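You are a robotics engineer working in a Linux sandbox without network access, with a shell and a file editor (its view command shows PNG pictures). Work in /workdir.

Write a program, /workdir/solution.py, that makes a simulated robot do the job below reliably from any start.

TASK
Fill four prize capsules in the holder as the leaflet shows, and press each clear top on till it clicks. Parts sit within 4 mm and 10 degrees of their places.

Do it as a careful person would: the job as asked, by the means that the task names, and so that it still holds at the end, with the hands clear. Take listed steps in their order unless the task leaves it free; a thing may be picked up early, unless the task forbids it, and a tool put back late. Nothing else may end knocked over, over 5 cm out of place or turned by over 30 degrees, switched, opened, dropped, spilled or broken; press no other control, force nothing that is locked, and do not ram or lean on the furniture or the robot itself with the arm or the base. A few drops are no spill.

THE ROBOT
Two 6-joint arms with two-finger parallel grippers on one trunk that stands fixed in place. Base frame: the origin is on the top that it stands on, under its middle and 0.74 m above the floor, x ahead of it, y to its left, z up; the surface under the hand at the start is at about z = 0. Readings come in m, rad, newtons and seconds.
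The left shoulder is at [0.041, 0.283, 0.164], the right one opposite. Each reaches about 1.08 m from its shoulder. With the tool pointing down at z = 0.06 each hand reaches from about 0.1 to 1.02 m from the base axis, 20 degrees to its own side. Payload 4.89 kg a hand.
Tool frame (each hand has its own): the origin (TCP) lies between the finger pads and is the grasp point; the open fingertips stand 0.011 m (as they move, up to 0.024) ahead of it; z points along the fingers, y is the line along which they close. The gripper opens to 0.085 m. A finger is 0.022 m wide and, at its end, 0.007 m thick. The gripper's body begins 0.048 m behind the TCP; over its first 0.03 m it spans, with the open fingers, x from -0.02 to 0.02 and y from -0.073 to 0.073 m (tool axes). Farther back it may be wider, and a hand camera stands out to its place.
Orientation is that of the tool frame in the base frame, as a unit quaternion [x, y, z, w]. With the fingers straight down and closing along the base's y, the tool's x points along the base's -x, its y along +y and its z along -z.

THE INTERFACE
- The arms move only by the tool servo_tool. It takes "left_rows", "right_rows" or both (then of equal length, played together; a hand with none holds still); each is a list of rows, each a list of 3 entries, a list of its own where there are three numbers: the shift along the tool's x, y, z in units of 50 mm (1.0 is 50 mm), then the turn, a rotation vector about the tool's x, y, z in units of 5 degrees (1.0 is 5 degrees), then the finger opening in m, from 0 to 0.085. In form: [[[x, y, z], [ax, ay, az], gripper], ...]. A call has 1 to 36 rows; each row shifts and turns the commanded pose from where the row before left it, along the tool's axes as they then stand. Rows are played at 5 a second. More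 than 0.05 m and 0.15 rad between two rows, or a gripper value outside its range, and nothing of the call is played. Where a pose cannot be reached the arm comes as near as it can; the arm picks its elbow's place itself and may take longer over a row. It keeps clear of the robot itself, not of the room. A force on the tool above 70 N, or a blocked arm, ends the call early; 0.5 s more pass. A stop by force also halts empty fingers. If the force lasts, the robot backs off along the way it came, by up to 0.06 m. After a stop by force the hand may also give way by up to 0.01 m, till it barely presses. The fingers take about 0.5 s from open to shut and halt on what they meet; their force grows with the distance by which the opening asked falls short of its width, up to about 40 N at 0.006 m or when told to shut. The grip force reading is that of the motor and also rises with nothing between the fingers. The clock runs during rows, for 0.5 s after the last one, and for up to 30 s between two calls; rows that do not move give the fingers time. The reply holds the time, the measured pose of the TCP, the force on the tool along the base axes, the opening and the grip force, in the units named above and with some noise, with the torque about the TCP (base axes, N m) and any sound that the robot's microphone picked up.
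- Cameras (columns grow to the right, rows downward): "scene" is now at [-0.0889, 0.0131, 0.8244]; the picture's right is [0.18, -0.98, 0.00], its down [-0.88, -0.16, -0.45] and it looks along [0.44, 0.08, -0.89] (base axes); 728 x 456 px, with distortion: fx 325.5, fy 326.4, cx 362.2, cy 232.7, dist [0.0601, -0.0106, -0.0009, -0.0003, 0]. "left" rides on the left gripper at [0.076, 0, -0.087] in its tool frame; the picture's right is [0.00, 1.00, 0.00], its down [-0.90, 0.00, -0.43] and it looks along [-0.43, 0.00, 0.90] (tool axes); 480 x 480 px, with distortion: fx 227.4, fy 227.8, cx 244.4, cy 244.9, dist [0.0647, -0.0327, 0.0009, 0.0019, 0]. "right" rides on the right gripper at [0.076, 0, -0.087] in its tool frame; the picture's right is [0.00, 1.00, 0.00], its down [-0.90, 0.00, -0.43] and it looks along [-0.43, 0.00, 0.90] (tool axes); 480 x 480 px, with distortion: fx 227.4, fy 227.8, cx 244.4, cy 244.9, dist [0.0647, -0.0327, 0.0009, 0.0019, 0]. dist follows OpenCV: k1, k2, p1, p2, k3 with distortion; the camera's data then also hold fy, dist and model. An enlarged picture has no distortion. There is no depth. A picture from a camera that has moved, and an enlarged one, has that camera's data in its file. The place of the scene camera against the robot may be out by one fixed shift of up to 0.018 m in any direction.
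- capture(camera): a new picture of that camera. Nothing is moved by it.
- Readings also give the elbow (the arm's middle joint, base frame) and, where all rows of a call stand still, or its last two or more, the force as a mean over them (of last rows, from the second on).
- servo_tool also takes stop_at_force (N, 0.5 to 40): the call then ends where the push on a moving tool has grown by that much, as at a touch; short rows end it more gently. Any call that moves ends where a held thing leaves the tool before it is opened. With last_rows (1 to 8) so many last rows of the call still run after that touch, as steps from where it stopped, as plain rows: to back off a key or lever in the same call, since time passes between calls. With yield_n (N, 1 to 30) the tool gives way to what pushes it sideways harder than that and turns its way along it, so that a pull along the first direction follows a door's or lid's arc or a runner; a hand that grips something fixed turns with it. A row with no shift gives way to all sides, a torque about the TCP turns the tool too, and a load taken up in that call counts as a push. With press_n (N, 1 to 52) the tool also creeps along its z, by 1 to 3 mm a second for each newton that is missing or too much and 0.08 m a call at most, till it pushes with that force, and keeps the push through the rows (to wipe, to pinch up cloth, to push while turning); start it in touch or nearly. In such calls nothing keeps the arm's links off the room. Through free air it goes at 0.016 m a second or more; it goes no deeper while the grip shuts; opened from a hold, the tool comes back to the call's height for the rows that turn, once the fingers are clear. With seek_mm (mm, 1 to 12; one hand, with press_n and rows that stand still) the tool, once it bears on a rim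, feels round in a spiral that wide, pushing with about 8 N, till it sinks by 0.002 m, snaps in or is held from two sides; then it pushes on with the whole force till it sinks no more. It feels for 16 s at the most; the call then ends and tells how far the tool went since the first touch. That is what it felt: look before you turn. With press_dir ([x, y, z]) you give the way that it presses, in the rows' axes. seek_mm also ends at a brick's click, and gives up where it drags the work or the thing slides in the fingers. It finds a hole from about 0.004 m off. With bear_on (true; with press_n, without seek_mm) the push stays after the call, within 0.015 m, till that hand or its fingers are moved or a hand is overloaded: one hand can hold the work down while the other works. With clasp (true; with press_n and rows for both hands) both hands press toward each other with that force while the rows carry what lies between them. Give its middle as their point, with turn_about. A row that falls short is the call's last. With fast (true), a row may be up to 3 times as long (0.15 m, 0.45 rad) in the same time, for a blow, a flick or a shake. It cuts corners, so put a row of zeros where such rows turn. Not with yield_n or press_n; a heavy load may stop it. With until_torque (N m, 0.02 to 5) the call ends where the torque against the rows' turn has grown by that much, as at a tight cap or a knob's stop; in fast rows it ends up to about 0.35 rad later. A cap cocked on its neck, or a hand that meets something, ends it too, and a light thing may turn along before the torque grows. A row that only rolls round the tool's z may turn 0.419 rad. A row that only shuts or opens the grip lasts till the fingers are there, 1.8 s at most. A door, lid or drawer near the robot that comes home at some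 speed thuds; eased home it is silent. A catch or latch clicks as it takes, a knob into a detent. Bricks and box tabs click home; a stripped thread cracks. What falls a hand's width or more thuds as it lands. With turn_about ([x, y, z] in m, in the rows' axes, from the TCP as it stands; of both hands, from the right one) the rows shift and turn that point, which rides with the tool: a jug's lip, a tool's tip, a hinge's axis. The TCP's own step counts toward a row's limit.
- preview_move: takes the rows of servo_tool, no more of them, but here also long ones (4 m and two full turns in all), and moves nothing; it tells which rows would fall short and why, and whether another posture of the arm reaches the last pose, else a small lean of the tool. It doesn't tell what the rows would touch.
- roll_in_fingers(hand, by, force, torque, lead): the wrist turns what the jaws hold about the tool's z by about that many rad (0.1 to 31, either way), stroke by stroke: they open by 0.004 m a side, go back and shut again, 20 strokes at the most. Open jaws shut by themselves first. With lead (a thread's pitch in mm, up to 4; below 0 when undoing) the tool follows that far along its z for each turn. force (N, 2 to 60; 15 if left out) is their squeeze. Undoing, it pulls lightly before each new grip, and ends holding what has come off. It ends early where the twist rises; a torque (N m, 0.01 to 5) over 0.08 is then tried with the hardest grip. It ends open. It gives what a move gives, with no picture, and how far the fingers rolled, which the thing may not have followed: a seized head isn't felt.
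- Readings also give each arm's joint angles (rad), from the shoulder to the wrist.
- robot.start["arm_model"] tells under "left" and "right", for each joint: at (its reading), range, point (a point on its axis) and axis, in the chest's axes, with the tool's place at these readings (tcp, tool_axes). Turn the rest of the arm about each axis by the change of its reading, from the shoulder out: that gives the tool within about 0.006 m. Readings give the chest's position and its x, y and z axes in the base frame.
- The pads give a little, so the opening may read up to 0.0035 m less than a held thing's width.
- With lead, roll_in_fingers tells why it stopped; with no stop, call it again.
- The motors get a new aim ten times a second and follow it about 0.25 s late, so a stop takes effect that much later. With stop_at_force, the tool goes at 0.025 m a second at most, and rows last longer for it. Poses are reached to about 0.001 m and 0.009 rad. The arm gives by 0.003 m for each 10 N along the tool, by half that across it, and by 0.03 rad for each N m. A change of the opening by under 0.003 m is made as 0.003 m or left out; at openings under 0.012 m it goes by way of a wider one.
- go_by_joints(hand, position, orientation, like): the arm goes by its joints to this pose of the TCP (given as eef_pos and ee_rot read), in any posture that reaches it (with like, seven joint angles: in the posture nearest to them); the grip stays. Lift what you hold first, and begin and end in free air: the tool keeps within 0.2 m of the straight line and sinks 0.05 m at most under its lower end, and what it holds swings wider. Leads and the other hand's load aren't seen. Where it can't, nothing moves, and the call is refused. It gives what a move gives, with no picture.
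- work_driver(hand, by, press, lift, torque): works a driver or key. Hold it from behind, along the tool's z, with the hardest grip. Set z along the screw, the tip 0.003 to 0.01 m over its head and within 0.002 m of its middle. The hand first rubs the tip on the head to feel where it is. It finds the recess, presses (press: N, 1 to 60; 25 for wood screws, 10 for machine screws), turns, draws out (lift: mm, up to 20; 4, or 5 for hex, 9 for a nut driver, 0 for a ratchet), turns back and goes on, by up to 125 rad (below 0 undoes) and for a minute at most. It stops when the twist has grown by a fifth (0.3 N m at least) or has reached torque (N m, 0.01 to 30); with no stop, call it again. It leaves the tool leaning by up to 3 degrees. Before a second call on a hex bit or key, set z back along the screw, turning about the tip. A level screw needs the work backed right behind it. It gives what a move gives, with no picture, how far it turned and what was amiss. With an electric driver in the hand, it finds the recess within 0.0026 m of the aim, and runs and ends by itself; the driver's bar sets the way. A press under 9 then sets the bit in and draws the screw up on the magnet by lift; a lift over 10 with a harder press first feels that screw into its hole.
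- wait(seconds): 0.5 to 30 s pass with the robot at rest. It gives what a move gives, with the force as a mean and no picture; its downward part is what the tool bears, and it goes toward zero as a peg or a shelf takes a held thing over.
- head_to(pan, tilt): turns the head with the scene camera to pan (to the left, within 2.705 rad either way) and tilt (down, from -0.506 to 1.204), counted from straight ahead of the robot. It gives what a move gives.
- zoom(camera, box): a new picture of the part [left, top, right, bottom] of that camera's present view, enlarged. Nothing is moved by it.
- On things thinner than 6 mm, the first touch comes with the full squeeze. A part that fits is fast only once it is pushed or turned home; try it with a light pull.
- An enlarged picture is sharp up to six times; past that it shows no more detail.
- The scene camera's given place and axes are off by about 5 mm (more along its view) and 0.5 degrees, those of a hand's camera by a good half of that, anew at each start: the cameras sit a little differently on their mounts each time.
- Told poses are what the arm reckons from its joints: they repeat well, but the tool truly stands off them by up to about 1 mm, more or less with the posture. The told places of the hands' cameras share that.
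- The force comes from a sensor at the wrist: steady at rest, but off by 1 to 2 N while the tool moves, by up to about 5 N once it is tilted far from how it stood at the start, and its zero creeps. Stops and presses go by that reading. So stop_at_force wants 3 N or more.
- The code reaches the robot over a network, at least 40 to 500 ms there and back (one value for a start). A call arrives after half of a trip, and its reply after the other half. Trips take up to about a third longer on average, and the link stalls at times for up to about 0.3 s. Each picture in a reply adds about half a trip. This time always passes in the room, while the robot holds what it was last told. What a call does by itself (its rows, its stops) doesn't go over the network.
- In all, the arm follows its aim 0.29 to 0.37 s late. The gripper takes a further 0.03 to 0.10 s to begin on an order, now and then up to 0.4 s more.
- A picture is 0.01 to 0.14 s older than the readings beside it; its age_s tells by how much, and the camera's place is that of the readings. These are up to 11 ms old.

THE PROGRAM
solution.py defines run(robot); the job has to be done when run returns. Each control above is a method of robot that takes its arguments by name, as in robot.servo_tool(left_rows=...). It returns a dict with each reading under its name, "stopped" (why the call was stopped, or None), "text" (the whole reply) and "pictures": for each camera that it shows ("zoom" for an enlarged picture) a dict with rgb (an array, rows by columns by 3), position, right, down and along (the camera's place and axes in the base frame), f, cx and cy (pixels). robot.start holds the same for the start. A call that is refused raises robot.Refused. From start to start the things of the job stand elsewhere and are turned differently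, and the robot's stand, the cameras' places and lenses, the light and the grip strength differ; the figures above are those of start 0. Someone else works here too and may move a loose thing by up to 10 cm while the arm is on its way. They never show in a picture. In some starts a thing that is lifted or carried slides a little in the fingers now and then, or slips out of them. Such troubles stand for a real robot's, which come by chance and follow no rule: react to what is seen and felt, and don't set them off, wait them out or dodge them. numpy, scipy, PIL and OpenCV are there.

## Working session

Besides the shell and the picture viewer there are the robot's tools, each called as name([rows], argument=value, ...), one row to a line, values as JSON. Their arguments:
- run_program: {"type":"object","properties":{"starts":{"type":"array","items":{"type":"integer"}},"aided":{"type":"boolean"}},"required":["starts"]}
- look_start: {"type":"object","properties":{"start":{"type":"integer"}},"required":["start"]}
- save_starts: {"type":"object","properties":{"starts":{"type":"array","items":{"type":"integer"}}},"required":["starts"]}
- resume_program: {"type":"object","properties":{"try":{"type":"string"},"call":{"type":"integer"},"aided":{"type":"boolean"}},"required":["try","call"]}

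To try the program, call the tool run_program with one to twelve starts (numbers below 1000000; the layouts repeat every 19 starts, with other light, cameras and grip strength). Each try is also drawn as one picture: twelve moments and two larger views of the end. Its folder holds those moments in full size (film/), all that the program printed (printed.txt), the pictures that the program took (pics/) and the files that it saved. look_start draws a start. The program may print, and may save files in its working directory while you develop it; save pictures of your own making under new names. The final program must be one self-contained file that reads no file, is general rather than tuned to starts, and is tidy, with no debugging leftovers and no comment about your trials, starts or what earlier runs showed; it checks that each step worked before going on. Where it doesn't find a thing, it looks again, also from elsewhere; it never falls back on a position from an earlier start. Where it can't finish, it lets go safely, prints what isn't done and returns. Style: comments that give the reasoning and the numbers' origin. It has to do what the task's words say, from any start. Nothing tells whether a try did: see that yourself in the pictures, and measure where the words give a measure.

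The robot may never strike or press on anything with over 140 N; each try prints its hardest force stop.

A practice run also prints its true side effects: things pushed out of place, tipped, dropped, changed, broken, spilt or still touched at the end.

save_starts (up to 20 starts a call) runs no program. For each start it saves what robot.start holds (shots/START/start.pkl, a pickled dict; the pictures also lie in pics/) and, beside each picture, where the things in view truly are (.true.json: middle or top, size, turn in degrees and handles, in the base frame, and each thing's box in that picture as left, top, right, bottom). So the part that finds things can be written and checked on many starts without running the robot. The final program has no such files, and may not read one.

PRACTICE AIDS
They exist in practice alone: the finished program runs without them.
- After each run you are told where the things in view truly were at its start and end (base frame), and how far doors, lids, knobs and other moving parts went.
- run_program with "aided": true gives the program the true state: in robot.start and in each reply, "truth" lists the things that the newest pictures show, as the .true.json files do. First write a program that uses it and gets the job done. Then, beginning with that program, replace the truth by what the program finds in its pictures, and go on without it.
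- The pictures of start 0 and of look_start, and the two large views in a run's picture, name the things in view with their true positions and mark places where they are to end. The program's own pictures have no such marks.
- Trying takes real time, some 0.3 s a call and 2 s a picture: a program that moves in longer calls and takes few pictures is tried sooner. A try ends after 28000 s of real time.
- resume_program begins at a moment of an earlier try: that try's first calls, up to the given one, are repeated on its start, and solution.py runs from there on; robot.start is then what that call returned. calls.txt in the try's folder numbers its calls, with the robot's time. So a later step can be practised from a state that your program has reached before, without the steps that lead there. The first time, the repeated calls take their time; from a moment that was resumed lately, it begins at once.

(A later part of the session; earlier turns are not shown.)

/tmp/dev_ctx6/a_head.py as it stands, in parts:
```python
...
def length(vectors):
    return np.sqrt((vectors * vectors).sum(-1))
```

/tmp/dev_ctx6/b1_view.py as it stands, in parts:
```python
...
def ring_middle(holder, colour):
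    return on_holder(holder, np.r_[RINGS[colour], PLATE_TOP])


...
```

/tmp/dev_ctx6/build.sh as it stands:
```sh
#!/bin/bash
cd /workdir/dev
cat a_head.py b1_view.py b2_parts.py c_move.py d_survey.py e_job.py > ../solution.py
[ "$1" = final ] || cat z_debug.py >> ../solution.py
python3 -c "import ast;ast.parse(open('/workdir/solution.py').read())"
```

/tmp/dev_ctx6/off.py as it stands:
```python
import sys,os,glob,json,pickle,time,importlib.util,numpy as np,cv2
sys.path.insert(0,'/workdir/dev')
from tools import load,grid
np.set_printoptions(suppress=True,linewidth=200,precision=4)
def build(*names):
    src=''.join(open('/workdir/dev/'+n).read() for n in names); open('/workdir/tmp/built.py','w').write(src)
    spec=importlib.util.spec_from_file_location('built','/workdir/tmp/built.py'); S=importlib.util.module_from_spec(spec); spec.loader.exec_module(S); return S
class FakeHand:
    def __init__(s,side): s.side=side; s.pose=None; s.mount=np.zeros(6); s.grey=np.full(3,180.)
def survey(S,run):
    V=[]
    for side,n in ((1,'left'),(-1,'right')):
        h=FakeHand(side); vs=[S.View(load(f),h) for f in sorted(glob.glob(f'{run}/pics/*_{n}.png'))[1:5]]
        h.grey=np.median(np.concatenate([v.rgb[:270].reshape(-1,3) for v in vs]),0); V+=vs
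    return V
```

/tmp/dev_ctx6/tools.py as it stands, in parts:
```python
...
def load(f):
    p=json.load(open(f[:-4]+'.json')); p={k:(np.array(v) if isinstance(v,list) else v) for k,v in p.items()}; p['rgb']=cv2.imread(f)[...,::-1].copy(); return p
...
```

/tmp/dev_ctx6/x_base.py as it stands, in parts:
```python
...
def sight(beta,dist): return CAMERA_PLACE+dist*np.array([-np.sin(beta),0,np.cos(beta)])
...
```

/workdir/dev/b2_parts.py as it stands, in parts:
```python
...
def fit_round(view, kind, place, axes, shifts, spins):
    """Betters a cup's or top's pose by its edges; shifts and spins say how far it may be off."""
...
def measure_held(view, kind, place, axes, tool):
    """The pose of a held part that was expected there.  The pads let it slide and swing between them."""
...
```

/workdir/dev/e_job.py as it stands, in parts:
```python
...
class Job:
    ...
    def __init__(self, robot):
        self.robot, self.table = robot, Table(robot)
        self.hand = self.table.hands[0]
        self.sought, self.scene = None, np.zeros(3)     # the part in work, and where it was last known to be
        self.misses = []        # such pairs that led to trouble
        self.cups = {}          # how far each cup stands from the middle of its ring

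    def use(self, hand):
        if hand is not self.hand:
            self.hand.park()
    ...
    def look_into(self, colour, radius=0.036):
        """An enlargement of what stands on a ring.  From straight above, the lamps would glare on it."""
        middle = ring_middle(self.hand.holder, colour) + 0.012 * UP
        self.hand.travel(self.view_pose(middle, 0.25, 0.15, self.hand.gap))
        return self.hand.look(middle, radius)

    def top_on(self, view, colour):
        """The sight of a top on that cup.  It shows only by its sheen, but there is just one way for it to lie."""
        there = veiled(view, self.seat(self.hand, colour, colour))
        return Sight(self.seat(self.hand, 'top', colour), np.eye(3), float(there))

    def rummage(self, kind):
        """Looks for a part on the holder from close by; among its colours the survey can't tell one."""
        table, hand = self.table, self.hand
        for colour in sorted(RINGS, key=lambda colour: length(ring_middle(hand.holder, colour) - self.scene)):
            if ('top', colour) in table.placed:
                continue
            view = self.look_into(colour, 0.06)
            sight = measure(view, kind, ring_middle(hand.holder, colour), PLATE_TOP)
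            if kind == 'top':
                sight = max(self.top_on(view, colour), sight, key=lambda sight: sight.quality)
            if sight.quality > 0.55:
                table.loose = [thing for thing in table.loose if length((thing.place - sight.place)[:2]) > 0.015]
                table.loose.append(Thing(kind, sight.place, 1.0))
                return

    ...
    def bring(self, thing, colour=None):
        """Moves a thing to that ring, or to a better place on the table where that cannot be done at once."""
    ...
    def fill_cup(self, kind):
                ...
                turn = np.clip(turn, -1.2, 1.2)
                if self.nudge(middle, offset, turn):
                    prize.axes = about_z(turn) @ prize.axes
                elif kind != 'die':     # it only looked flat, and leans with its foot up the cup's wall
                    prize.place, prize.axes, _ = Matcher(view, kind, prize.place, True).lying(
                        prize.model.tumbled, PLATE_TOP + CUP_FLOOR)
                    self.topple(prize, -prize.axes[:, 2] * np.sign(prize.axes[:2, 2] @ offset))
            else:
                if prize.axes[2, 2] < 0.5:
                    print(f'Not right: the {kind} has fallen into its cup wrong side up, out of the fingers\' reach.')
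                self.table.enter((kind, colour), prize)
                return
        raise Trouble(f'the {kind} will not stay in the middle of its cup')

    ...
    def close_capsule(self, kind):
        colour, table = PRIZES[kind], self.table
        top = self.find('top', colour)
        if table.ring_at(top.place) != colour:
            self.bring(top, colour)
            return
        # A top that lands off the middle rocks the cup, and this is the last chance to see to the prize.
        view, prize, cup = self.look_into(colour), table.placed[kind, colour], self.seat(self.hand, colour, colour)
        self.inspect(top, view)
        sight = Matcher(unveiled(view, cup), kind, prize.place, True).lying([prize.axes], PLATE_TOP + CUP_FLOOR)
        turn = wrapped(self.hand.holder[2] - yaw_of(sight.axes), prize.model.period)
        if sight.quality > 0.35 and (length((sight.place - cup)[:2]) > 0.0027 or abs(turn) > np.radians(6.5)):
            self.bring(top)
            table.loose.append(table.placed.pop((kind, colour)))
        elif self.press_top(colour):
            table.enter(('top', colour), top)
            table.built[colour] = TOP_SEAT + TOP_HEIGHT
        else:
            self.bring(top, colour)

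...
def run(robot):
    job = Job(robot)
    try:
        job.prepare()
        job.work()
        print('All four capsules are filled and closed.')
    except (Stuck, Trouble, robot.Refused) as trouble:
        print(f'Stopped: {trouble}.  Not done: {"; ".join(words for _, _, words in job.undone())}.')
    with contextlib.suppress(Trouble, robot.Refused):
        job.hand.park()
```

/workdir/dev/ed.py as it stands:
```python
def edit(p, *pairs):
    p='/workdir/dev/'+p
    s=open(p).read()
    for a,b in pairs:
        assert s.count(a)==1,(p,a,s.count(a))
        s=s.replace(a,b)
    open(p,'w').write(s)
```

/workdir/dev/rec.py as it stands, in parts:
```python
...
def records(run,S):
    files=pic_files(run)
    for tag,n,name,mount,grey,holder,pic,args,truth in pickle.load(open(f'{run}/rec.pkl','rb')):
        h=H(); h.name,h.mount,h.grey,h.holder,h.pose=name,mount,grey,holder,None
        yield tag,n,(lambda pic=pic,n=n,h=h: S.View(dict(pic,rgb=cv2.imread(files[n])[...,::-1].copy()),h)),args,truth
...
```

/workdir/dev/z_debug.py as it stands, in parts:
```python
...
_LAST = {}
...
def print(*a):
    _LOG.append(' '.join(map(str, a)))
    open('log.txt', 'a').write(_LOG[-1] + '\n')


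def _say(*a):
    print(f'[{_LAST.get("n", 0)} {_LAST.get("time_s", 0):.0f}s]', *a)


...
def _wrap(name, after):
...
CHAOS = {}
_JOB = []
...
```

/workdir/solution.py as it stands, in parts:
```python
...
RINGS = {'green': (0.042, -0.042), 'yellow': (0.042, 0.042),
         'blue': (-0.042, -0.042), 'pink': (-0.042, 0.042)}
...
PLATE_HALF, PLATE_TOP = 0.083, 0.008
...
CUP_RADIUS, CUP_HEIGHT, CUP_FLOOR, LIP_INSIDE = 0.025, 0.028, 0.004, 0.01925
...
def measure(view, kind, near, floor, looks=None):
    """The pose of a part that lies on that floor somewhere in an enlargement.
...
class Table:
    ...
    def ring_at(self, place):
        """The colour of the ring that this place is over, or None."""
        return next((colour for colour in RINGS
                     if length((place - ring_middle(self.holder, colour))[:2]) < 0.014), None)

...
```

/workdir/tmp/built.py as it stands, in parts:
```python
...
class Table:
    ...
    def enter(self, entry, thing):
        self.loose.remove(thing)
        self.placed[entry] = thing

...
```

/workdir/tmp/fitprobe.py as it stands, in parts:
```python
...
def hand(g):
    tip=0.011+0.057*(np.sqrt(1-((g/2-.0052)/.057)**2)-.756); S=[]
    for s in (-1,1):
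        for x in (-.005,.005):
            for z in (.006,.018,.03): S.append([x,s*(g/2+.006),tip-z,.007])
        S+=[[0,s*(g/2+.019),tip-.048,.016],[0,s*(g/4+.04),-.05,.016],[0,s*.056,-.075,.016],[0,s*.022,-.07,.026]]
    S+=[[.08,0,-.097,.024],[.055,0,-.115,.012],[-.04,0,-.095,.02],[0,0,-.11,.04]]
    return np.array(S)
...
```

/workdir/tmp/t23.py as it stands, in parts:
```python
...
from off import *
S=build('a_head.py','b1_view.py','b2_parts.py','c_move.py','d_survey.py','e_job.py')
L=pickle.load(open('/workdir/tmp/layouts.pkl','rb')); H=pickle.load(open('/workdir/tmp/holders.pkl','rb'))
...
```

```bash
cd /workdir; cat dev/z_debug.py | head -290
```

```text
# ================================================================== DEV ONLY
import pickle as _pickle, time as _time, traceback as _tb
_LAST = {}
_REC = []
_run = run


def _things():
    t = _LAST.get('truth')
    return [] if t is None else (t['things'] if isinstance(t, dict) else t)


def _true(kind, place):
    name = 'cup' if kind in RINGS else 'dice' if kind == 'die' else kind
    c = [a for a in _things() if name in a['name']]
    return min(c, key=lambda a: length(np.array(a['centre']) - place)) if c else None


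def _diff(kind, place, axes):
    t = _true(kind, place)
    if t is None:
        return 'no truth'
    c = np.array(t['centre']); c[2] = np.mean(t['foot_top_z'])
    s = ''
    if kind in PRIZES:
        y = np.radians(t['yaw'] + 90)
        if kind in ('star', 'flower') and t['tilt'] < 20:
            c = c - 0.0011 * heading(np.array(y))
        s = f' yaw {np.degrees(wrapped(yaw_of(axes) - y)):.0f}'
    return f'err {np.round((place - c) * 1e3, 1).tolist()}{s} tilt {np.degrees(np.arccos(np.clip(axes[2, 2], -1, 1))):.0f}/{t["tilt"]}'


_LOG = []


def print(*a):
    _LOG.append(' '.join(map(str, a)))
    open('log.txt', 'a').write(_LOG[-1] + '\n')


def _say(*a):
    print(f'[{_LAST.get("n", 0)} {_LAST.get("time_s", 0):.0f}s]', *a)


def _keep(tag, view, *args):
    pic = {k: v for k, v in view.picture.items() if k != 'rgb'}
    _REC.append((tag, _LAST['n'], view.hand.name, view.hand.mount, view.hand.grey, view.hand.holder, pic, args, _things()))


def _wrap(name, after):
    old = globals()[name]

    def new(*a, **k):
        r = old(*a, **k)
        after(r, *a)
        return r
    globals()[name] = new


def _m(r, view, kind, near, floor, looks=None):
    _keep('lie', view, kind, near, floor); _say(' lie', kind, view.hand.name[0], np.round(r.place, 3).tolist(), f'q {r.quality:.2f}', _diff(kind, r.place, r.axes))


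def _h(r, view, kind, place, axes, tool):
    _keep('held', view, kind, place, axes, tool); _say(' held', kind, f'q {r.quality:.2f} moved', np.round((r.place - place) @ tool * 1e3, 1).tolist(), _diff(kind, r.place, r.axes), '| exp', _diff(kind, place, axes), f'gap {view.hand.gap:.4f} {view.hand.squeeze}')


_wrap('measure', _m); _wrap('measure_held', _h)
_wrap('fit_holder', lambda r, v, h: _say('cal', v[0].hand.name, len(v), np.round(r[0], 4).tolist(), np.round(r[1] * 1e3, 1).tolist(), round(r[2], 2)))


def _method(cls, name, after=None, before=None):
    old = getattr(cls, name)

    def new(self, *a, **k):
        if before:
            before(self, *a)
        r = old(self, *a, **k)
        if after:
            after(self, r, *a)
        return r
    setattr(cls, name, new)


def _c(self, r, view, colour):
    _keep('cup', view, colour); m = ring_middle(self.hand.holder, colour) + CUP_HEIGHT / 2 * UP
    _say(' cup', colour, r, _diff(colour, m + np.r_[self.cups.get(colour, (0, 0)), 0], np.eye(3)))


def _v(r, view, cup):
    points = cup + turned_body((0.016, CUP_HEIGHT / 2), (0.018, CUP_HEIGHT / 2))
    _say(' veil', r, np.percentile(saturation(sampled(view.image(), view.pixels(points)[None])), [10, 50, 90]).round(2))


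_wrap('veiled', _v)


def _u(r, view, cup):
    colour = _JOB[0].table.ring_at(cup); kind = next(k for k, c in PRIZES.items() if c == colour); prize = _JOB[0].table.placed[kind, colour]
    s = Matcher(r, kind, prize.place, True).lying([prize.axes], PLATE_TOP + CUP_FLOOR)
    _say(' under', kind, f'q {s.quality:.2f} off {length((s.place - cup)[:2]) * 1e3:.1f} turn {np.degrees(wrapped(view.hand.holder[2] - yaw_of(s.axes), prize.model.period)):.0f}', _diff(kind, s.place, s.axes))


_wrap('unveiled', _u)
_method(Job, 'cup_stands', _c)
_method(Job, 'pick', before=lambda s, t, g, w: _say('pick', t.kind, s.hand.name, np.round(g, 3).tolist()))
_method(Job, 'put', lambda s, r, p: _say(' put short', round(r * 1e3, 1), np.round((s.hand.place - p[:3]) * 1e3, 1).tolist(), np.round(p, 3).tolist()))
_method(Job, 'set_aside', before=lambda s, p: _say(' aside', round(p, 2)))
_method(Job, 'topple', before=lambda s, p, w: _say('TOPPLE', p.kind, np.round(w, 2).tolist()))
_method(Job, 'nudge', before=lambda s, m, o, t: _say(' nudge', np.round(o * 1e3, 1).tolist(), round(np.degrees(t))))
_method(Job, 'recover', before=lambda s: _say('RECOVER', np.round(s.hand.pose, 3).tolist(), _LAST.get('stop')))
_method(Table, 'note', lambda s, r, v: _say('note', len(v), ' '.join(f'{t.kind}({t.place[0]:.2f},{t.place[1]:.2f}){t.score:.1f}' for t in s.loose)))


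CHAOS = {}
_JOB = []
_method(Job, '__init__', lambda s, r, robot: _JOB.append(s))
_method(Job, 'rummage', before=lambda s, k: _say('rummage', k))
_RNG = []


def _chaos(robot, k):
    """Lets the load fall somewhere on its way, to practise the recovery."""
    hand = _JOB[0].hand
    key = hand.name + '_rows'
    if hand.load is None or len(k) > 1 or key not in k or not _LAST.get('travel'):
        return None
    rng, kind = _RNG[0], hand.load.kind
    group = 'cup' if kind in RINGS else 'top' if kind == 'top' else 'prize'
    if rng.random() > CHAOS.get(group, 0) or _LAST.get(('slips', group), 0) >= CHAOS.get('most', 3):
        return None
    rows = k[key]
    if len(rows) < 5:
        return None
    _LAST['slips', group] = _LAST.get(('slips', group), 0) + 1
    n = max(0, len(rows) - 4 - int(rng.random() ** 1.5 * CHAOS.get('rows', 7)))
    rows = rows[:n] + [[a, b, hand.gap + 0.006] for a, b, g in rows[n:n + 2]]
    robot.servo_tool(**{key: rows})
    r = robot.servo_tool(**{key: [[[0, 0, 0], [0, 0, 0], hand.opening]] * 3})
    _LAST['n'] += 1
    r['stopped'] = 'chaos'
    _say('CHAOS', kind, np.round(np.array(r[hand.name + '_eef_pos'][:2]) - hand.holder[:2], 3))
    return r


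_put = Job.put


def _put_off(self, pose):
    if self.hand.load.kind == 'top' and pose[2] > 0.045 and _RNG[0].random() < CHAOS.get('off', 0):
        pose = pose + np.r_[0.0018 * heading(_RNG[0].uniform(0, 6.3)), 0, 0]
    return _put(self, pose)


Job.put = _put_off
_travel = Hand.travel


def _travel_on(self, *a, **k):
    _LAST['travel'] = True
    try:
        return _travel(self, *a, **k)
    finally:
        _LAST['travel'] = False


Hand.travel = _travel_on


def _verdict(robot):
    t = robot.capture(camera='scene').get('truth')
    if t is None or _JOB[0].table.holder is None:
        return
    things = t['things'] if isinstance(t, dict) else t
    h = _JOB[0].table.holder
    h = np.array([0.24 + 0.05 * round((h[0] - 0.24) / 0.05), 0.05 * round(h[1] / 0.05), 0])
    out, bad = [], []
    for kind, colour in PRIZES.items():
        m = ring_middle(h, colour)
        for name, z in ((kind.replace('die', 'dice'), 0.02), ('cup', 0.022), ('top', 0.044)):
            c = [a for a in things if name in a['name'] and length(np.array(a['centre'][:2]) - m[:2]) < 0.02]
            if not c:
                out.append(f'{colour}:{name}?')
                continue
            a = c[0]
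            d = length(np.array(a['centre']) - [m[0] + 0.0011 * (name in ('star', 'flower')), m[1], z]) * 1e3
            y = 0 if name in ('cup', 'top') else wrapped(a['yaw'] + 90, 360)
            if name not in ('cup', 'top'):
                out.append(f'{name[0]} {d:.1f} {y:.0f}')
            if d > 3.2 or abs(y) > 7 or a['tilt'] > 5:
                bad.append(f'BAD {colour} {name} {d:.1f} yaw {y:.0f} tilt {a["tilt"]}')
    print('[0 0s] VERDICT', ', '.join(out + bad))


_STATES = {}
RESUME = []


def _snapshot(job):
    t = job.table
    flat = lambda thing: (thing.kind, thing.place.tolist(), thing.score, thing.axes.tolist(), thing.keyed)
    if job.hand.load is None and _LAST.get('servo'):
        _STATES[_LAST['servo']] = dict(
            loose=[flat(a) for a in t.loose], placed={k: flat(a) for k, a in t.placed.items()}, built=dict(t.built),
            cups={k: v.tolist() for k, v in job.cups.items()}, holder=t.holder.tolist(), leaflet=t.leaflet.tolist(),
            active=job.hand.name, n=_LAST['servo'],
            hands={h.name: dict(opening=h.opening, **{k: getattr(h, k).tolist() for k in ('holder', 'mount', 'grey', 'pose', 'aim')}) for h in t.hands},
            lens={h.name: {k: np.array(v).tolist() for k, v in job.robot.start['pictures'][h.name].items() if k != 'rgb'} for h in t.hands})


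def _restore(job):
    s, t = RESUME[0], job.table

    def thing(kind, place, score, axes, keyed):
        a = Thing(kind, np.array(place), score); a.axes, a.keyed = np.array(axes), keyed
        return a
    t.loose, t.placed = [thing(*a) for a in s['loose']], {k: thing(*a) for k, a in s['placed'].items()}
    t.built, job.cups = s['built'], {k: np.array(v) for k, v in s['cups'].items()}
    t.holder, t.leaflet = np.array(s['holder']), np.array(s['leaflet'])
    for h in t.hands:
        for k, v in s['hands'][h.name].items():
            setattr(h, k, v if k == 'opening' else np.array(v))
        h.take(job.robot.start)
        if h.name == s['active']:
            job.hand = h
    job.robot.start = dict(job.robot.start, pictures={k: dict(v, rgb=np.zeros((480, 480, 3), np.uint8)) for k, v in s['lens'].items()})
    _LAST['n'] = s['n']


_method(Job, 'undone', before=_snapshot)
_prepare = Job.prepare
Job.prepare = lambda job: _restore(job) if RESUME else _prepare(job)


class _Robot:
    def __init__(self, robot):
        self._r, self.start, self.Refused = robot, robot.start, robot.Refused

    def __getattr__(self, name):
        def call(**k):
            _LAST['made'] = _LAST.get('made', 0) + 1
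            if _LAST['made'] > CHAOS.get('cap', 900):
                raise RuntimeError('call cap')
            r = (name == 'servo_tool' and _chaos(self._r, k)) or getattr(self._r, name)(**k)
            _LAST['n'] = _LAST.get('n', 0) + 1
            if name in ('zoom', 'capture'):
                _LAST['truth'] = r.get('truth')
            _LAST['time_s'] = r.get('time_s', _LAST.get('time_s', 0))
            if name == 'servo_tool':
                _LAST['servo'] = _LAST['n']
                _LAST['stop'] = (r['stopped'] or '')[:90]
                side = 'left' if 'left_rows' in k else 'right'
                if k.get('press_n', 0) > 6 or 'press_dir' in k or k.get('stop_at_force') == 15 or (r['stopped'] and 'stop_at_force' not in k):
                    _say('  servo', {a: b for a, b in k.items() if 'rows' not in a}, _LAST['stop'], r[side + '_eef_pos'], r[side + '_force'])
            for line in r['text'].splitlines():
                if line.startswith('heard') or 'fall short' in line or 'out of reach' in line:
                    _say('  TEXT', line[:150])
            return r
        return call


def run(robot):
    _RNG.append(np.random.default_rng(CHAOS.get('seed', 0) + int(1e5 * abs(robot.start['left_eef_pos'][0]))))
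    try:
        _run(_Robot(robot))
    except Exception:
        print(_tb.format_exc()[-1500:] if _LAST['made'] <= CHAOS.get('cap', 900) else 'CAP')
    _say('end')
    _verdict(robot)
    _pickle.dump(_REC, open('rec.pkl', 'wb'))
    _pickle.dump(_STATES, open('states.pkl', 'wb'))
```

```bash
cd /workdir; cut -c1-200 runs/053_start116/log.txt | tail -90
```

```text
[361 629s]  lie top r [0.052, -0.132, 0.014] q 0.85 err [0.1, -0.4, 0.0] tilt 0/0
[361 629s] pick top right [0.052, -0.132, 0.023, 0.0, 0.0]
[367 641s]  held top q 0.92 moved [0.8, -0.5, -0.6] err [-0.8, -0.9, 1.0] tilt 1/0 | exp err [-0.1, -0.4, 0.4] tilt 0/0 gap 0.0499 20.6
[370 647s]  held top q 0.95 moved [-0.0, -0.2, 0.1] err [-0.2, -0.1, 0.2] tilt 1/0 | exp err [-0.2, 0.1, 0.3] tilt 0/0 gap 0.0499 20.8
[373 653s]  put short 0.4 [-0.3, 0.0, 0.2] [0.233, 0.04, 0.054, -0.524, 0.0]
[378 659s]  veil True [0.07 0.18 0.32]
[378 659s]  under flower q 0.50 off 0.7 turn -0 err [-0.2, -1.2, -0.0] yaw 0 tilt 0/0
[383 668s]   servo {'press_n': 15}  [0.2328, 0.0416, 0.0812] [-1.0, -1.0, 14.3]
[384 670s]   servo {'press_n': 30}  [0.233, 0.0419, 0.0801] [-2.6, -1.5, 27.7]
[384 670s]   TEXT heard: snap
[388 676s]  lie top r [0.311, -0.201, 0.014] q 0.89 err [0.1, -1.0, 0.0] tilt 0/0
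[388 676s] pick top right [0.311, -0.201, 0.023, -0.524, 0.0]
[394 689s]  held top q 0.93 moved [0.7, -0.8, -0.6] err [-0.6, -0.6, 0.8] tilt 0/0 | exp err [0.4, -0.3, 0.2] tilt 0/0 gap 0.0504 20.8
[397 693s]  held top q 0.92 moved [0.1, 0.2, -0.2] err [-0.4, -0.6, 0.5] tilt 1/0 | exp err [-0.4, -0.8, 0.3] tilt 0/0 gap 0.0504 20.5
[400 699s]  put short 0.7 [0.6, 0.4, -0.1] [0.232, -0.044, 0.054, -0.524, 0.0]
[405 705s]  veil True [0.05 0.11 0.16]
[405 705s]  under star q 0.78 off 2.4 turn 1 err [-0.0, -0.1, -0.0] yaw 0 tilt 0/0
[410 713s]   servo {'press_n': 15}  [0.2331, -0.0419, 0.0812] [-0.4, -1.2, 16.3]
[411 716s]   servo {'press_n': 30}  [0.2335, -0.0418, 0.0797] [-2.0, -2.7, 29.6]
[411 716s]   TEXT heard: snap
[415 722s]  lie top r [0.059, -0.228, 0.014] q 0.78 err [0.1, -1.8, 0.0] tilt 0/0
[418 732s]  lie top r [0.059, -0.227, 0.014] q 0.93 err [-0.3, -1.2, 0.0] tilt 0/0
[421 735s]  lie top r [0.059, -0.227, 0.014] q 0.92 err [-0.3, -1.1, 0.0] tilt 0/0
[421 735s] pick top right [0.059, -0.228, 0.025, 1.745, 0.3]
[427 747s]  held top q 0.83 moved [0.7, 0.7, -0.9] err [0.4, -1.3, 0.6] tilt 0/0 | exp err [1.0, -0.8, -0.5] tilt 0/0 gap 0.0509 17.3
[427 747s]  aside 0.3
[432 758s]  put short 1.2 [-0.2, -0.0, 1.2] [0.112, -0.158, 0.024, 1.745, 0.3]
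[437 766s]  lie top r [0.111, -0.158, 0.014] q 0.86 err [0.4, -0.6, 0.0] tilt 0/0
[437 766s] pick top right [0.111, -0.158, 0.023, 1.745, 0.0]
[443 778s]  held top q 0.88 moved [0.4, 0.7, -0.6] err [0.5, -1.3, 0.1] tilt 0/0 | exp err [1.1, -0.8, -0.5] tilt 0/0 gap 0.0509 17.3
[446 782s]  held top q 0.88 moved [-0.2, 0.3, -0.2] err [1.1, -1.1, 0.2] tilt 1/0 | exp err [1.5, -1.0, -0.1] tilt 1/0 gap 0.0509 17.5
[451 791s]  put short 1.0 [0.5, 0.3, 0.8] [0.146, 0.042, 0.055, 2.443, 0.0]
[456 798s]  veil True [0.05 0.09 0.2 ]
[456 798s]  under die q 0.30 off 3.1 turn -21 err [0.3, -1.3, -0.0] yaw -54 tilt 0/90
[461 808s]   servo {'press_n': 15}  [0.1482, 0.0424, 0.0809] [-0.4, -0.5, 15.0]
[462 810s]   servo {'press_n': 30}  [0.1481, 0.0427, 0.0798] [-4.9, -3.9, 29.0]
[462 810s]   TEXT heard: snap
[466 817s]  lie top r [0.383, -0.313, 0.014] q 0.92 err [-0.6, -2.0, 0.0] tilt 0/0
[466 817s] pick top right [0.383, -0.313, 0.023, 1.92, 0.0]
[472 829s]  held top q 0.93 moved [0.2, 0.8, -0.6] err [-0.1, -2.2, 0.7] tilt 0/0 | exp err [0.5, -1.7, 0.1] tilt 0/0 gap 0.0504 17.6
[475 834s]  held top q 0.90 moved [0.2, 0.1, -0.1] err [1.1, -1.9, 0.4] tilt 1/0 | exp err [1.0, -1.7, 0.4] tilt 0/0 gap 0.0504 17.2
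[478 840s]  put short 0.7 [0.6, -0.4, -0.1] [0.149, -0.043, 0.054, 2.269, 0.0]
[483 846s]  veil True [0.01 0.06 0.13]
[483 846s]  under heart q 0.76 off 0.5 turn -3 err [0.9, -1.0, -0.0] yaw 1 tilt 0/0
[488 854s]   servo {'press_n': 15}  [0.1488, -0.0424, 0.08] [-0.2, -0.3, 13.5]
[488 854s]   TEXT heard: snap
All four capsules are filled and closed.
[492 868s] end
[0 0s] VERDICT h 1.0 2, d 3.3 78, s 3.2 -1, f 1.1 0, BAD pink dice 3.3 yaw 78 tilt 90
```

```bash
cd /workdir; sed -n '/^ *44[0-9]/p;/^ *45[0-6]/p' runs/053_start116/calls.txt | cut -c1-220; ls runs/053_start116 runs/053_start116/pics | head -60; cat tmp/pm.py
```

```text
440 773.6 s servo_tool
441 775.7 s servo_tool
442 777.9 s servo_tool
443 778.2 s zoom
444 779.0 s preview_move
445 782.2 s servo_tool
446 782.5 s zoom
447 784.3 s servo_tool
448 785.8 s servo_tool
449 787.8 s servo_tool
450 789.5 s servo_tool
451 791.4 s servo_tool
452 793.3 s servo_tool
453 795.5 s servo_tool
454 795.8 s preview_move
455 798.5 s servo_tool
456 798.8 s zoom
runs/053_start116:
calls.txt
film
film.png
log.txt
pics
printed.txt
rec.pkl
solution.py
states.pkl

runs/053_start116/pics:
408_zoom.json
408_zoom.png
414_zoom.json
414_zoom.png
418_zoom.json
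418_zoom.png
426_zoom.json
426_zoom.png
437_zoom.json
437_zoom.png
443_zoom.json
443_zoom.png
446_zoom.json
446_zoom.png
454_zoom.json
454_zoom.png
465_zoom.json
465_zoom.png
468_zoom.json
468_zoom.png
471_zoom.json
471_zoom.png
477_zoom.json
477_zoom.png
488_zoom.json
488_zoom.png
494_zoom.json
494_zoom.png
497_zoom.json
497_zoom.png
508_zoom.json
508_zoom.png
518_zoom.json
518_zoom.png
524_zoom.json
524_zoom.png
528_zoom.json
528_zoom.png
536_zoom.json
536_zoom.png
546_scene.json
546_scene.png
# montage of a run's own pictures: pm.py RUN cols size n,n,n
import sys,glob,cv2,numpy as np
run,cols,size=sys.argv[1],int(sys.argv[2]),int(sys.argv[3])
ims=[]
for n in sys.argv[4].split(','):
    f=sorted(glob.glob(f'/workdir/runs/{run}/pics/{int(n):03d}_*.png'))[0]
    im=cv2.resize(cv2.imread(f),(size,size),interpolation=cv2.INTER_AREA)
    cv2.putText(im,n,(4,16),0,0.6,(0,0,255),2); ims.append(im)
while len(ims)%cols: ims.append(ims[0]*0)
cv2.imwrite('/workdir/tmp/a.png',np.vstack([np.hstack(ims[i:i+cols]) for i in range(0,len(ims),cols)]))
```

```bash
cd /workdir; python3 tmp/pm.py 053_start116 3 400 477,488,494,497,508,518; sed -n 1,30p runs/053_start116/printed.txt | cut -c1-200
```

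```text
(no output)
```

View /workdir/tmp/a.png

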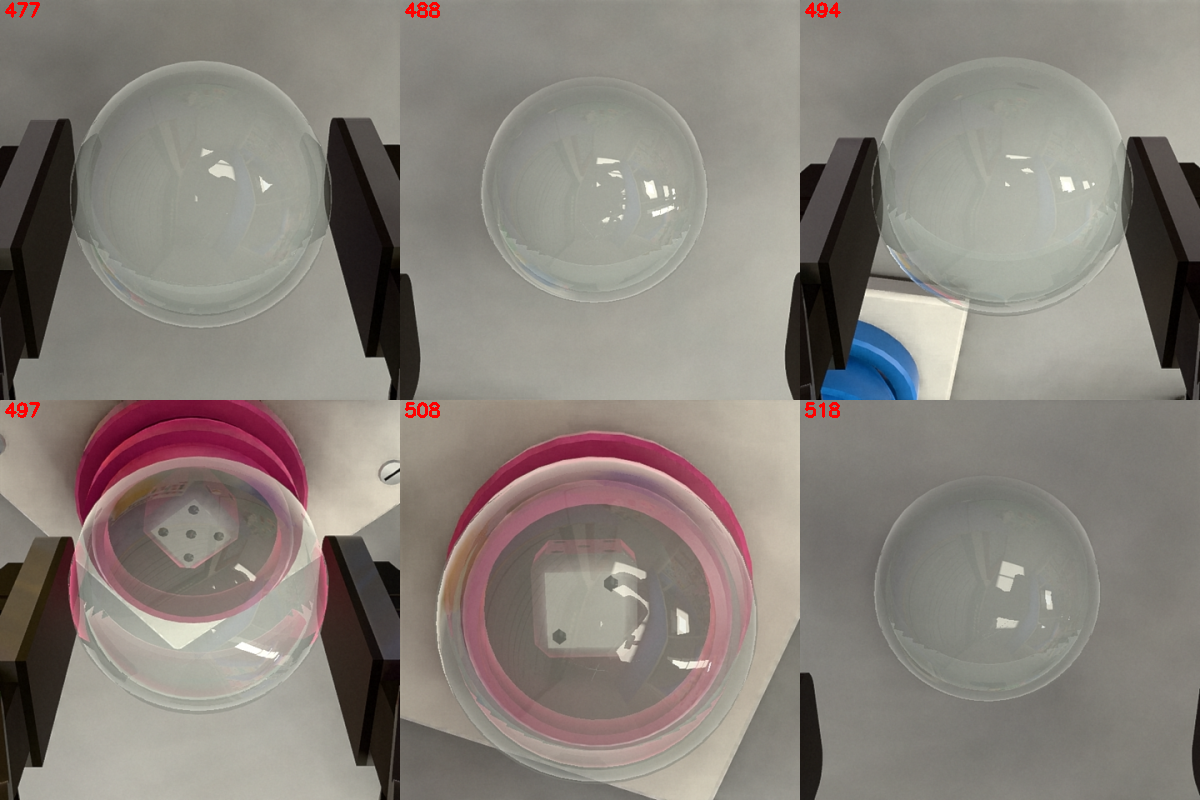

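```bash
cd /workdir; cat tmp/t22.py; python3 tmp/t22.py 050 | cut -c1-200; python3 tmp/t22.py 048 | cut -c1-200; cat dev/x_jolt.py
```

```text
# true shift of each prize between its last open look and the look under the top
import sys,glob,re,pickle,numpy as np
K={'heart':'blue','die':'pink','star':'green','flower':'yellow'}
out=[]
for pat in sys.argv[1:]:
  for run in sorted(glob.glob(f'/workdir/runs/{pat}_*')):
    R=pickle.load(open(run+'/rec.pkl','rb')); L=open(run+'/log.txt').read().splitlines()
    for kind in K:
        tr=[(n,tag,args[0],[a for a in truth if kind.replace('die','dice') in a['name']]) for tag,n,_,_,_,_,_,args,truth in R]
        tr=[(n,tag,k,np.array(t[0]['centre']),t[0]['yaw']) for n,tag,k,t in tr if t]
        last=[x for x in tr if x[1]=='lie' and x[2]==kind and x[3][2]>0.018]
        u=[i for i,l in enumerate(L) if f'under {kind}' in l]
        if not last or not u: continue
        held=[l for l in L[:u[0]] if 'held top' in l][-1]; put=[l for l in L[:u[0]] if 'put short' in l][-1]
        off=float(re.search(r'off (\S+)',L[u[0]]).group(1))
        nud=[l for l in L[:u[0]] if f'lie {kind}' in l][-1]
        n=int(L[u[0]].split()[0][1:])
        after=[x for x in tr if x[0]>n]
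        d=np.linalg.norm(after[0][3]-last[-1][3])*1e3 if after else -1
        out.append((off,round(d,1),run[-3:],kind,re.search(r'err (\[.*?\])',held).group(1),re.search(r'short (\S+ \[.*?\])',put).group(1)))
for o in sorted(out)[::-1][:12]: print(*o)
print(len(out),np.percentile([o[0] for o in out],[50,90]))
3.0 2.8 116 star [-0.8, -0.6, 0.7] 0.2 [-0.1, -0.2, 0.1]
2.1 2.2 112 die [0.7, -0.5, 0.5] 0.8 [0.3, 0.3, 0.7]
2.1 1.4 104 die [-1.0, -0.6, 0.6] 0.8 [0.6, -0.4, -0.4]
1.9 1.0 112 flower [0.0, -1.3, 0.6] 0.4 [-0.4, -0.0, 0.1]
1.7 1.4 117 flower [2.1, -0.4, 0.5] 0.4 [0.3, -0.2, 0.1]
1.7 1.0 104 flower [-0.7, -0.7, 0.4] 0.8 [-0.5, -0.2, 0.6]
1.3 1.0 118 flower [-0.8, 0.8, 0.6] 0.3 [-0.2, -0.0, 0.1]
1.3 -1 118 heart [-1.2, 0.8, 0.4] 0.3 [-0.1, -0.3, -0.1]
1.2 1.0 118 star [-1.3, 0.5, 0.7] 0.6 [-0.5, 0.2, 0.1]
1.1 2.2 115 die [-0.0, 0.6, 0.5] 0.4 [0.2, 0.3, 0.2]
1.1 1.0 115 flower [0.2, 0.8, 0.4] 0.3 [0.0, 0.3, -0.1]
1.1 0.0 115 star [0.2, 0.2, -0.3] 0.1 [0.0, -0.1, -0.1]
32 [0.75 1.88]

SHORT = [0.001, np.zeros(3)]
def set_in(self, colour, yaw, lean):
    hand, thing = self.hand, self.hand.load
    def end():
        return pose_with(thing.place, self.seat(hand, thing.kind, colour) + SHORT[0] * UP + SHORT[1], yaw)
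    pose = end()
    axes = tool_axes(pose)
    foot = pose[2] + axes[2] @ thing.place - thing.model.depth(axes @ thing.axes)
    hand.travel(raised(pose, CARRY - foot))
    self.check_load()
    self.put(end())
    self.let_go()
    return True
Job.set_in = set_in
def work(self):
    table = self.table
    rng = np.random.default_rng(1)
    for kind in KINDS:
        colour = PRIZES[kind]
        prize = table.placed[kind, colour]
        def see(veil):
            if not spot:
                self.look_into(colour); spot.append((self.hand, self.hand.pose))
            self.use(spot[0][0]).travel(spot[0][1])
            view = self.hand.look(ring_middle(self.hand.holder, colour) + 0.012 * UP, 0.036)
            cup = self.seat(self.hand, colour, colour)
            s = Matcher(unveiled(view, cup) if veil else view, kind, prize.place, True).lying([prize.axes], PLATE_TOP + CUP_FLOOR)
            return np.r_[(s.place - cup)[:2] * 1e3, np.degrees(wrapped(yaw_of(s.axes), prize.model.period))]
        spot = []
        self.use(table.hands[1])
        last = see(False)
        for short in SHORTS:
            try:
                SHORT[:] = short, 0.001 * heading(rng.uniform(0, 6.3))
                top = self.find('top', colour)
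                while table.ring_at(top.place) != colour:
                    self.bring(top, colour)
                    top = self.find('top', colour)
                a = see(True)
                self.bring(top)
                b = see(False)
                print('JOLT', kind, short * 1e3, 'on', np.round(a - last, 1), 'off', np.round(b - a, 1), 'both', np.round(length((b - last)[:2]), 1), 'at', np.round(b, 1))
                last = b
            except Trouble as t:
                print('T', t); self.recover()
Job.work = work
CHAOS['cap'] = 3000
KINDS = ['star', 'die']
SHORTS = [0.001, 0.0025, 0.004, -0.001] * 3Traceback (most recent call last):
  File "/workdir/tmp/t22.py", line 22, in <module>
    print(len(out),np.percentile([o[0] for o in out],[50,90]))
                   ~~~~~~~~~~~~~^^^^^^^^^^^^^^^^^^^^^^^^^^^^^
    return _quantile_unchecked(
        a, q, axis, out, overwrite_input, method, keepdims, weights)
    return _ureduce(a,
                    func=_quantile_ureduce_func,
    ...<5 lines>...
                    overwrite_input=overwrite_input,
                    method=method)
    r = func(a, **kwargs)
    result = _quantile(arr,
                       quantiles=q,
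    ...<2 lines>...
                       out=out,
                       weights=wgt)
    slices_having_nans = np.isnan(arr[-1, ...])
                                  ~~~^^^^^^^^^
IndexError: index -1 is out of bounds for axis 0 with size 0
```

```bash
cd /workdir; cat dev/rec.py dev/ed.py dev/resume.py; cat tmp/ov.py | head -40
```

```text
"""Helpers to replay the pictures of a run offline."""
import sys,os,glob,re,pickle,numpy as np,cv2
sys.path.insert(0,'/workdir/dev')
def pic_files(run):
    calls=[l.split() for l in open(f'{run}/calls.txt') if l[0].isdigit()]
    ns=[int(c[0]) for c in calls if c[-1]=='zoom']
    fs=glob.glob(f'{run}/pics/*zoom*.png')
    def key(f):
        b=os.path.basename(f); m=re.findall(r'\d+',b); return (int(m[0]),len(b),b)
    fs.sort(key=key)
    ns=ns[len(ns)-len(fs):]
    return dict(zip(ns,fs))
class H: pass
def records(run,S):
    files=pic_files(run)
    for tag,n,name,mount,grey,holder,pic,args,truth in pickle.load(open(f'{run}/rec.pkl','rb')):
        h=H(); h.name,h.mount,h.grey,h.holder,h.pose=name,mount,grey,holder,None
        yield tag,n,(lambda pic=pic,n=n,h=h: S.View(dict(pic,rgb=cv2.imread(files[n])[...,::-1].copy()),h)),args,truth
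if __name__=='__main__':
    # rec.py out cols size run:n,n,n run:n,...
    fs=[]
    for a in sys.argv[4:]:
        r,ns=a.split(':'); f=pic_files(glob.glob(f'/workdir/runs/{r}')[0]); fs+=[f[int(n)] for n in ns.split(',')]
    os.system(f'python3 /workdir/tmp/sheet.py {" ".join(sys.argv[1:4])} {" ".join(fs)}')
def edit(p, *pairs):
    p='/workdir/dev/'+p
    s=open(p).read()
    for a,b in pairs:
        assert s.count(a)==1,(p,a,s.count(a))
        s=s.replace(a,b)
    open(p,'w').write(s)
"""resume.py RUN [CALL]: lists the saved states, or appends one to solution.py"""
import sys,pickle
S=pickle.load(open(f'/workdir/runs/{sys.argv[1]}/states.pkl','rb'))
if len(sys.argv)<3:
    print(' '.join(f"{n}:{len(s['placed'])}" for n,s in S.items()))
else:
    open('/workdir/solution.py','a').write('\nRESUME.append('+repr(S[int(sys.argv[2])]).replace('np.float64','').replace('np.True_','True').replace('np.False_','False').replace('np.float32','')+')\n')
# ov.py cols run:n,n ... : picture with the fitted silhouette and the evidence
import sys; sys.path.insert(0,'/workdir/dev')
from off import *; import rec
S=build('a_head.py','b1_view.py','b2_parts.py')
out=[]
for a in sys.argv[2:]:
    run,ns=a.split(':'); ns=set(map(int,ns.split(',')))
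    for tag,n,view,args,truth in rec.records('/workdir/runs/'+run,S):
        if n not in ns or tag=='cup': continue
        v=view(); kind=args[0]; r=(S.measure if tag=='lie' else S.measure_held)(v,*args)
        im=np.clip(np.sqrt(v.image().clip(0))*255,0,255).astype(np.uint8)[...,::-1].copy()
        m=S.painted(v,kind,r.place,r.axes,1.0,0.15)
        ev=(S.evidence(v.image(),kind,v.scale(r.place)).clip(0,1)*255).astype(np.uint8); ev=cv2.cvtColor(ev,cv2.COLOR_GRAY2BGR)
        for th,c in ((0,(0,255,255)),(0.6,(0,255,0))):
            for I in (im,ev): cv2.drawContours(I,cv2.findContours((m>th).astype(np.uint8),cv2.RETR_LIST,cv2.CHAIN_APPROX_NONE)[0],-1,c,1)
        t=np.vstack([cv2.resize(im,(300,300),interpolation=cv2.INTER_AREA),cv2.resize(ev,(300,300),interpolation=cv2.INTER_AREA)])
        cv2.putText(t,f'{n} q{r.quality:.2f} z{r.axes[2,2]:.1f}',(3,14),0,0.5,(0,0,255),1); out.append(t)
c=int(sys.argv[1]); out+=[out[0]*0]*(-len(out)%c)
cv2.imwrite('/workdir/tmp/a.png',np.vstack([np.hstack(out[i:i+c]) for i in range(0,len(out),c)]))
```

```bash
cd /workdir; cat > tmp/t30.py <<'E'
# top against cup: as planned now, and as measured in the same picture
import sys,glob,re,pickle; sys.path.insert(0,'/workdir/dev')
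from off import *; import rec
S=build('a_head.py','b1_view.py','b2_parts.py')
A=[];B=[]
for pat in sys.argv[1:]:
  for run in sorted(glob.glob(f'/workdir/runs/{pat}_*')):
    st=pickle.load(open(run+'/states.pkl','rb')); cups=st[max(st)]['cups']
    for tag,n,view,args,truth in rec.records(run,S):
        if tag!='held' or args[0]!='top': continue
        v=view(); _,place,axes,tool=args
        col=min(S.RINGS,key=lambda c:S.length((S.ring_middle(v.hand.holder,c)-place)[:2]))
        m=S.ring_middle(v.hand.holder,col)+np.r_[cups[col],0.014]
        if S.length((m-place)[:2])>0.006: continue
        t=S.measure_held(v,*args)
        tt=min([a for a in truth if 'top' in a['name']],key=lambda a:S.length(np.array(a['centre'])-place))
        tc=[a for a in truth if 'cup' in a['name'] and S.length(np.array(a['centre'])-m)<0.01]
        if not tc: continue
        true=(np.array(tt['centre'])-tc[0]['centre'])[:2]
        c=S.fit_round(v,col,m,np.eye(3),0.002*np.eye(3)[:2],S.NONE)
        a=((t.place-m)[:2]-true)*1e3; b=((t.place-c.place)[:2]-true)*1e3
        T=tool[:2,:2]
        print(run[-3:],n,col,v.hand.name[0],'now',(a@T).round(1),'same',(b@T).round(1),'q',round(c.quality,2),'dz',round((t.place[2]-np.mean(tt['foot_top_z']))*1e3,1))
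        A.append(a@T);B.append(b@T)
for X in (A,B): X=np.array(X); print(X.mean(0).round(2),X.std(0).round(2),np.percentile(S.length(X),[50,90,100]).round(2))
E
python3 tmp/t30.py 050 048 | tail -45
```

```text
118 422 blue r now [ 1.3 -0.3] same [1.  0.3] q 0.71 dz 0.4
120 363 yellow r now [0.9 0.4] same [1.1 0.4] q 0.72 dz 0.4
120 390 green r now [ 0.6 -0.4] same [ 0.4 -0.4] q 0.77 dz 0.2
120 432 pink r now [ 0.1 -0.1] same [ 0.4 -0. ] q 0.75 dz 0.8
120 459 blue r now [0.2 0.3] same [0.5 0.4] q 0.78 dz 0.8
100 373 yellow l now [ 0.5 -0.6] same [ 0.3 -0.3] q 0.82 dz 1.3
100 399 green l now [-0.2 -0.9] same [-0.2 -0.5] q 0.8 dz 0.6
100 443 pink r now [-0.1 -0.9] same [-0.2 -0.4] q 0.74 dz 0.4
100 469 blue r now [ 0.1 -1. ] same [ 0.4 -0.7] q 0.82 dz 1.2
102 365 yellow r now [0.6 0.6] same [0.7 0.5] q 0.8 dz 0.7
102 391 green r now [ 0.5 -0.2] same [0.8 0. ] q 0.73 dz 0.8
102 440 pink r now [ 0.4 -0.1] same [0.4 0. ] q 0.74 dz 0.5
102 482 blue r now [-0.1 -0.2] same [-0.2  0.1] q 0.77 dz 0.2
103 363 yellow l now [0.6 0.3] same [0.4 0.8] q 0.72 dz 0.7
103 416 green r now [ 0.2 -0.1] same [0.2 0.2] q 0.79 dz 0.3
103 450 pink r now [-0.4 -1. ] same [-0.  -0.5] q 0.75 dz 0.3
104 397 yellow r now [-0.1 -0.1] same [ 0.1 -0.2] q 0.8 dz 0.4
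104 423 green r now [-0.   0.9] same [0.3 0.6] q 0.79 dz 0.3
104 473 pink r now [ 0.1 -0.6] same [ 0.1 -0.5] q 0.78 dz 0.6
105 316 yellow l now [ 0. -1.] same [ 0.1 -1. ] q 0.79 dz 0.4
105 344 green r now [0.9 0.5] same [0.7 0.2] q 0.8 dz 0.6
105 371 pink r now [ 0.4 -0.5] same [ 0.2 -1. ] q 0.73 dz 0.3
105 413 blue r now [0.5 0.4] same [0.7 0.1] q 0.77 dz 0.5
106 329 yellow l now [ 0.6 -0.1] same [0.8 0. ] q 0.86 dz 1.1
106 355 green l now [0.8 0.6] same [1.  0.3] q 0.83 dz 0.7
106 398 pink l now [ 1.5 -0. ] same [ 1.2 -0.3] q 0.78 dz 0.9
106 427 blue r now [ 0.8 -0.1] same [0.7 0.1] q 0.74 dz 0.5
107 332 yellow l now [ 0.1 -0.5] same [-0.1 -0.5] q 0.74 dz -0.2
107 362 green r now [0.1 0.1] same [-0.1  0.1] q 0.8 dz -0.1
107 389 pink r now [ 0.3 -0. ] same [0.3 0.1] q 0.74 dz -0.3
107 415 blue r now [ 0.2 -0.5] same [ 0.2 -0.3] q 0.79 dz 0.8
108 331 yellow l now [ 0.4 -0.3] same [ 0.4 -0.1] q 0.8 dz 1.0
108 357 green l now [0.9 0.4] same [1.2 0.4] q 0.81 dz 1.4
108 384 pink l now [-0. -0.] same [ 0.1 -0.1] q 0.7 dz 0.3
108 434 blue r now [1.  0.6] same [0.8 0.2] q 0.81 dz 0.4
109 358 yellow l now [-0.7 -0.3] same [-0.4 -0.4] q 0.77 dz 0.4
109 387 green r now [0.6 0.9] same [0.1 0.9] q 0.76 dz 0.7
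109 413 pink r now [1.1 0.6] same [0.8 0.3] q 0.68 dz 0.6
109 446 blue r now [-0.2  0.7] same [-0.2  0.7] q 0.82 dz 0.6
110 368 yellow r now [ 0.3 -0.5] same [ 0.2 -0.4] q 0.69 dz -0.1
110 407 green r now [-0.   0.3] same [ 0.1 -0. ] q 0.84 dz 0.2
110 451 pink r now [0.4 0.6] same [0.5 0.5] q 0.8 dz 0.1
110 477 blue r now [ 1.  -0.6] same [ 0.5 -0.7] q 0.82 dz 0.0
[0.32 0.04] [0.54 0.52] [0.75 1.18 1.51]
[ 0.34 -0.01] [0.44 0.42] [0.62 1.04 1.23]
```

```bash
cd /workdir/dev; cat > /tmp/e1.py <<'E'
from ed import edit
edit('e_job.py',
("""        self.cups = {}          # how far each cup stands from the middle of its ring
""","""        self.cups = {}          # how far each cup stands from the middle of its ring
        self.reopened = collections.Counter()
        self.faults = {}        # for each prize that cannot be put right, what is wrong with it
"""),
("""                if prize.axes[2, 2] < 0.5:
                    print(f'Not right: the {kind} has fallen into its cup wrong side up, out of the fingers\\' reach.')
                self.table.enter((kind, colour), prize)
""","""                self.faults.pop(kind, None)
                if prize.axes[2, 2] < 0.5:
                    self.faults[kind] = f'the {kind} lies wrong side up in its cup, out of the fingers\\' reach'
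                self.table.enter((kind, colour), prize)
"""),
("""        if sight.quality > 0.35 and (length((sight.place - cup)[:2]) > 0.0027 or abs(turn) > np.radians(6.5)):
            self.bring(top)
            table.loose.append(table.placed.pop((kind, colour)))
""","""        jolted = sight.quality < 0.35 or length((sight.place - cup)[:2]) > 0.0027 or abs(turn) > np.radians(6.5)
        if jolted and self.reopened[kind] < 3:      # glare on the top can also feign that
            self.reopened[kind] += 1
            table.loose.append(table.placed.pop((kind, colour)))
            self.bring(top)
"""),
("""        print('All four capsules are filled and closed.')
""","""        print('All four capsules are filled and closed.', *(f'But {fault}.' for fault in job.faults.values()))
"""))
E
PYTHONPATH=. python3 /tmp/e1.py; grep -n "def fill_cup" -A8 e_job.py
```

```text
546:    def fill_cup(self, kind):
547-        colour = PRIZES[kind]
548-        prize = self.find(kind, colour)
549-        if self.table.ring_at(prize.place) != colour:
550-            self.bring(prize, colour)
551-            return
552-        for strokes in range(10):
553-            view = self.look_into(colour)
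554-            if not self.cup_stands(view, colour):
```

```bash
cd /workdir/dev; cat > /tmp/e1.py <<'E'
from ed import edit
edit('e_job.py',
("""            table.loose.append(table.placed.pop((kind, colour)))
            self.bring(top)
""","""            self.bring(top)
            table.loose.append(table.placed.pop((kind, colour)))
"""),
("""            view = self.look_into(colour, 0.06)
            sight = measure(view, kind, ring_middle(hand.holder, colour), PLATE_TOP)
            if kind == 'top':
                sight = max(self.top_on(view, colour), sight, key=lambda sight: sight.quality)
            if sight.quality > 0.55:
""","""            view, middle = self.look_into(colour, 0.06), ring_middle(hand.holder, colour)
            sights = [measure(view, kind, middle, PLATE_TOP)]
            if colour in table.built and kind not in RINGS:
                sights.append(self.top_on(view, colour) if kind == 'top' else
                              measure(view, kind, middle, PLATE_TOP + CUP_FLOOR))
            sight = max(sights, key=lambda sight: sight.quality)
            if sight.quality > 0.55:
"""))
edit('z_debug.py',
("""_wrap('unveiled', _u)
""","""_wrap('unveiled', _u)
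_unveiled = unveiled


def unveiled(view, cup):
    r = _unveiled(view, cup)
    key = ('blind', _JOB[0].table.ring_at(cup))
    if CHAOS.get('blind') and key not in _LAST:
        _LAST[key] = True
        _say('CHAOS blind')
        r.rgb = r.rgb * 0
    return r


"""))
E
PYTHONPATH=. python3 /tmp/e1.py; ./build.sh; echo "CHAOS.update(blind=1, off=0.4, cap=1500)" >> ../solution.py; python3 resume.py 050_start116 355; tail -c 300 ../solution.py
```

```text
': 0.042}, 'right': {'position': [0.4614, -0.162, 0.4135], 'right': [0.0011, 1.0, -0.002], 'down': [0.9028, -0.0001, 0.4299], 'along': [0.4299, -0.0024, -0.9028], 'f': 227.4, 'cx': 244.4, 'cy': 244.9, 'fy': 227.8, 'dist': [0.0647, -0.0327, 0.0009, 0.0019, 0.0], 'model': 'radial', 'age_s': 0.036}}})
```

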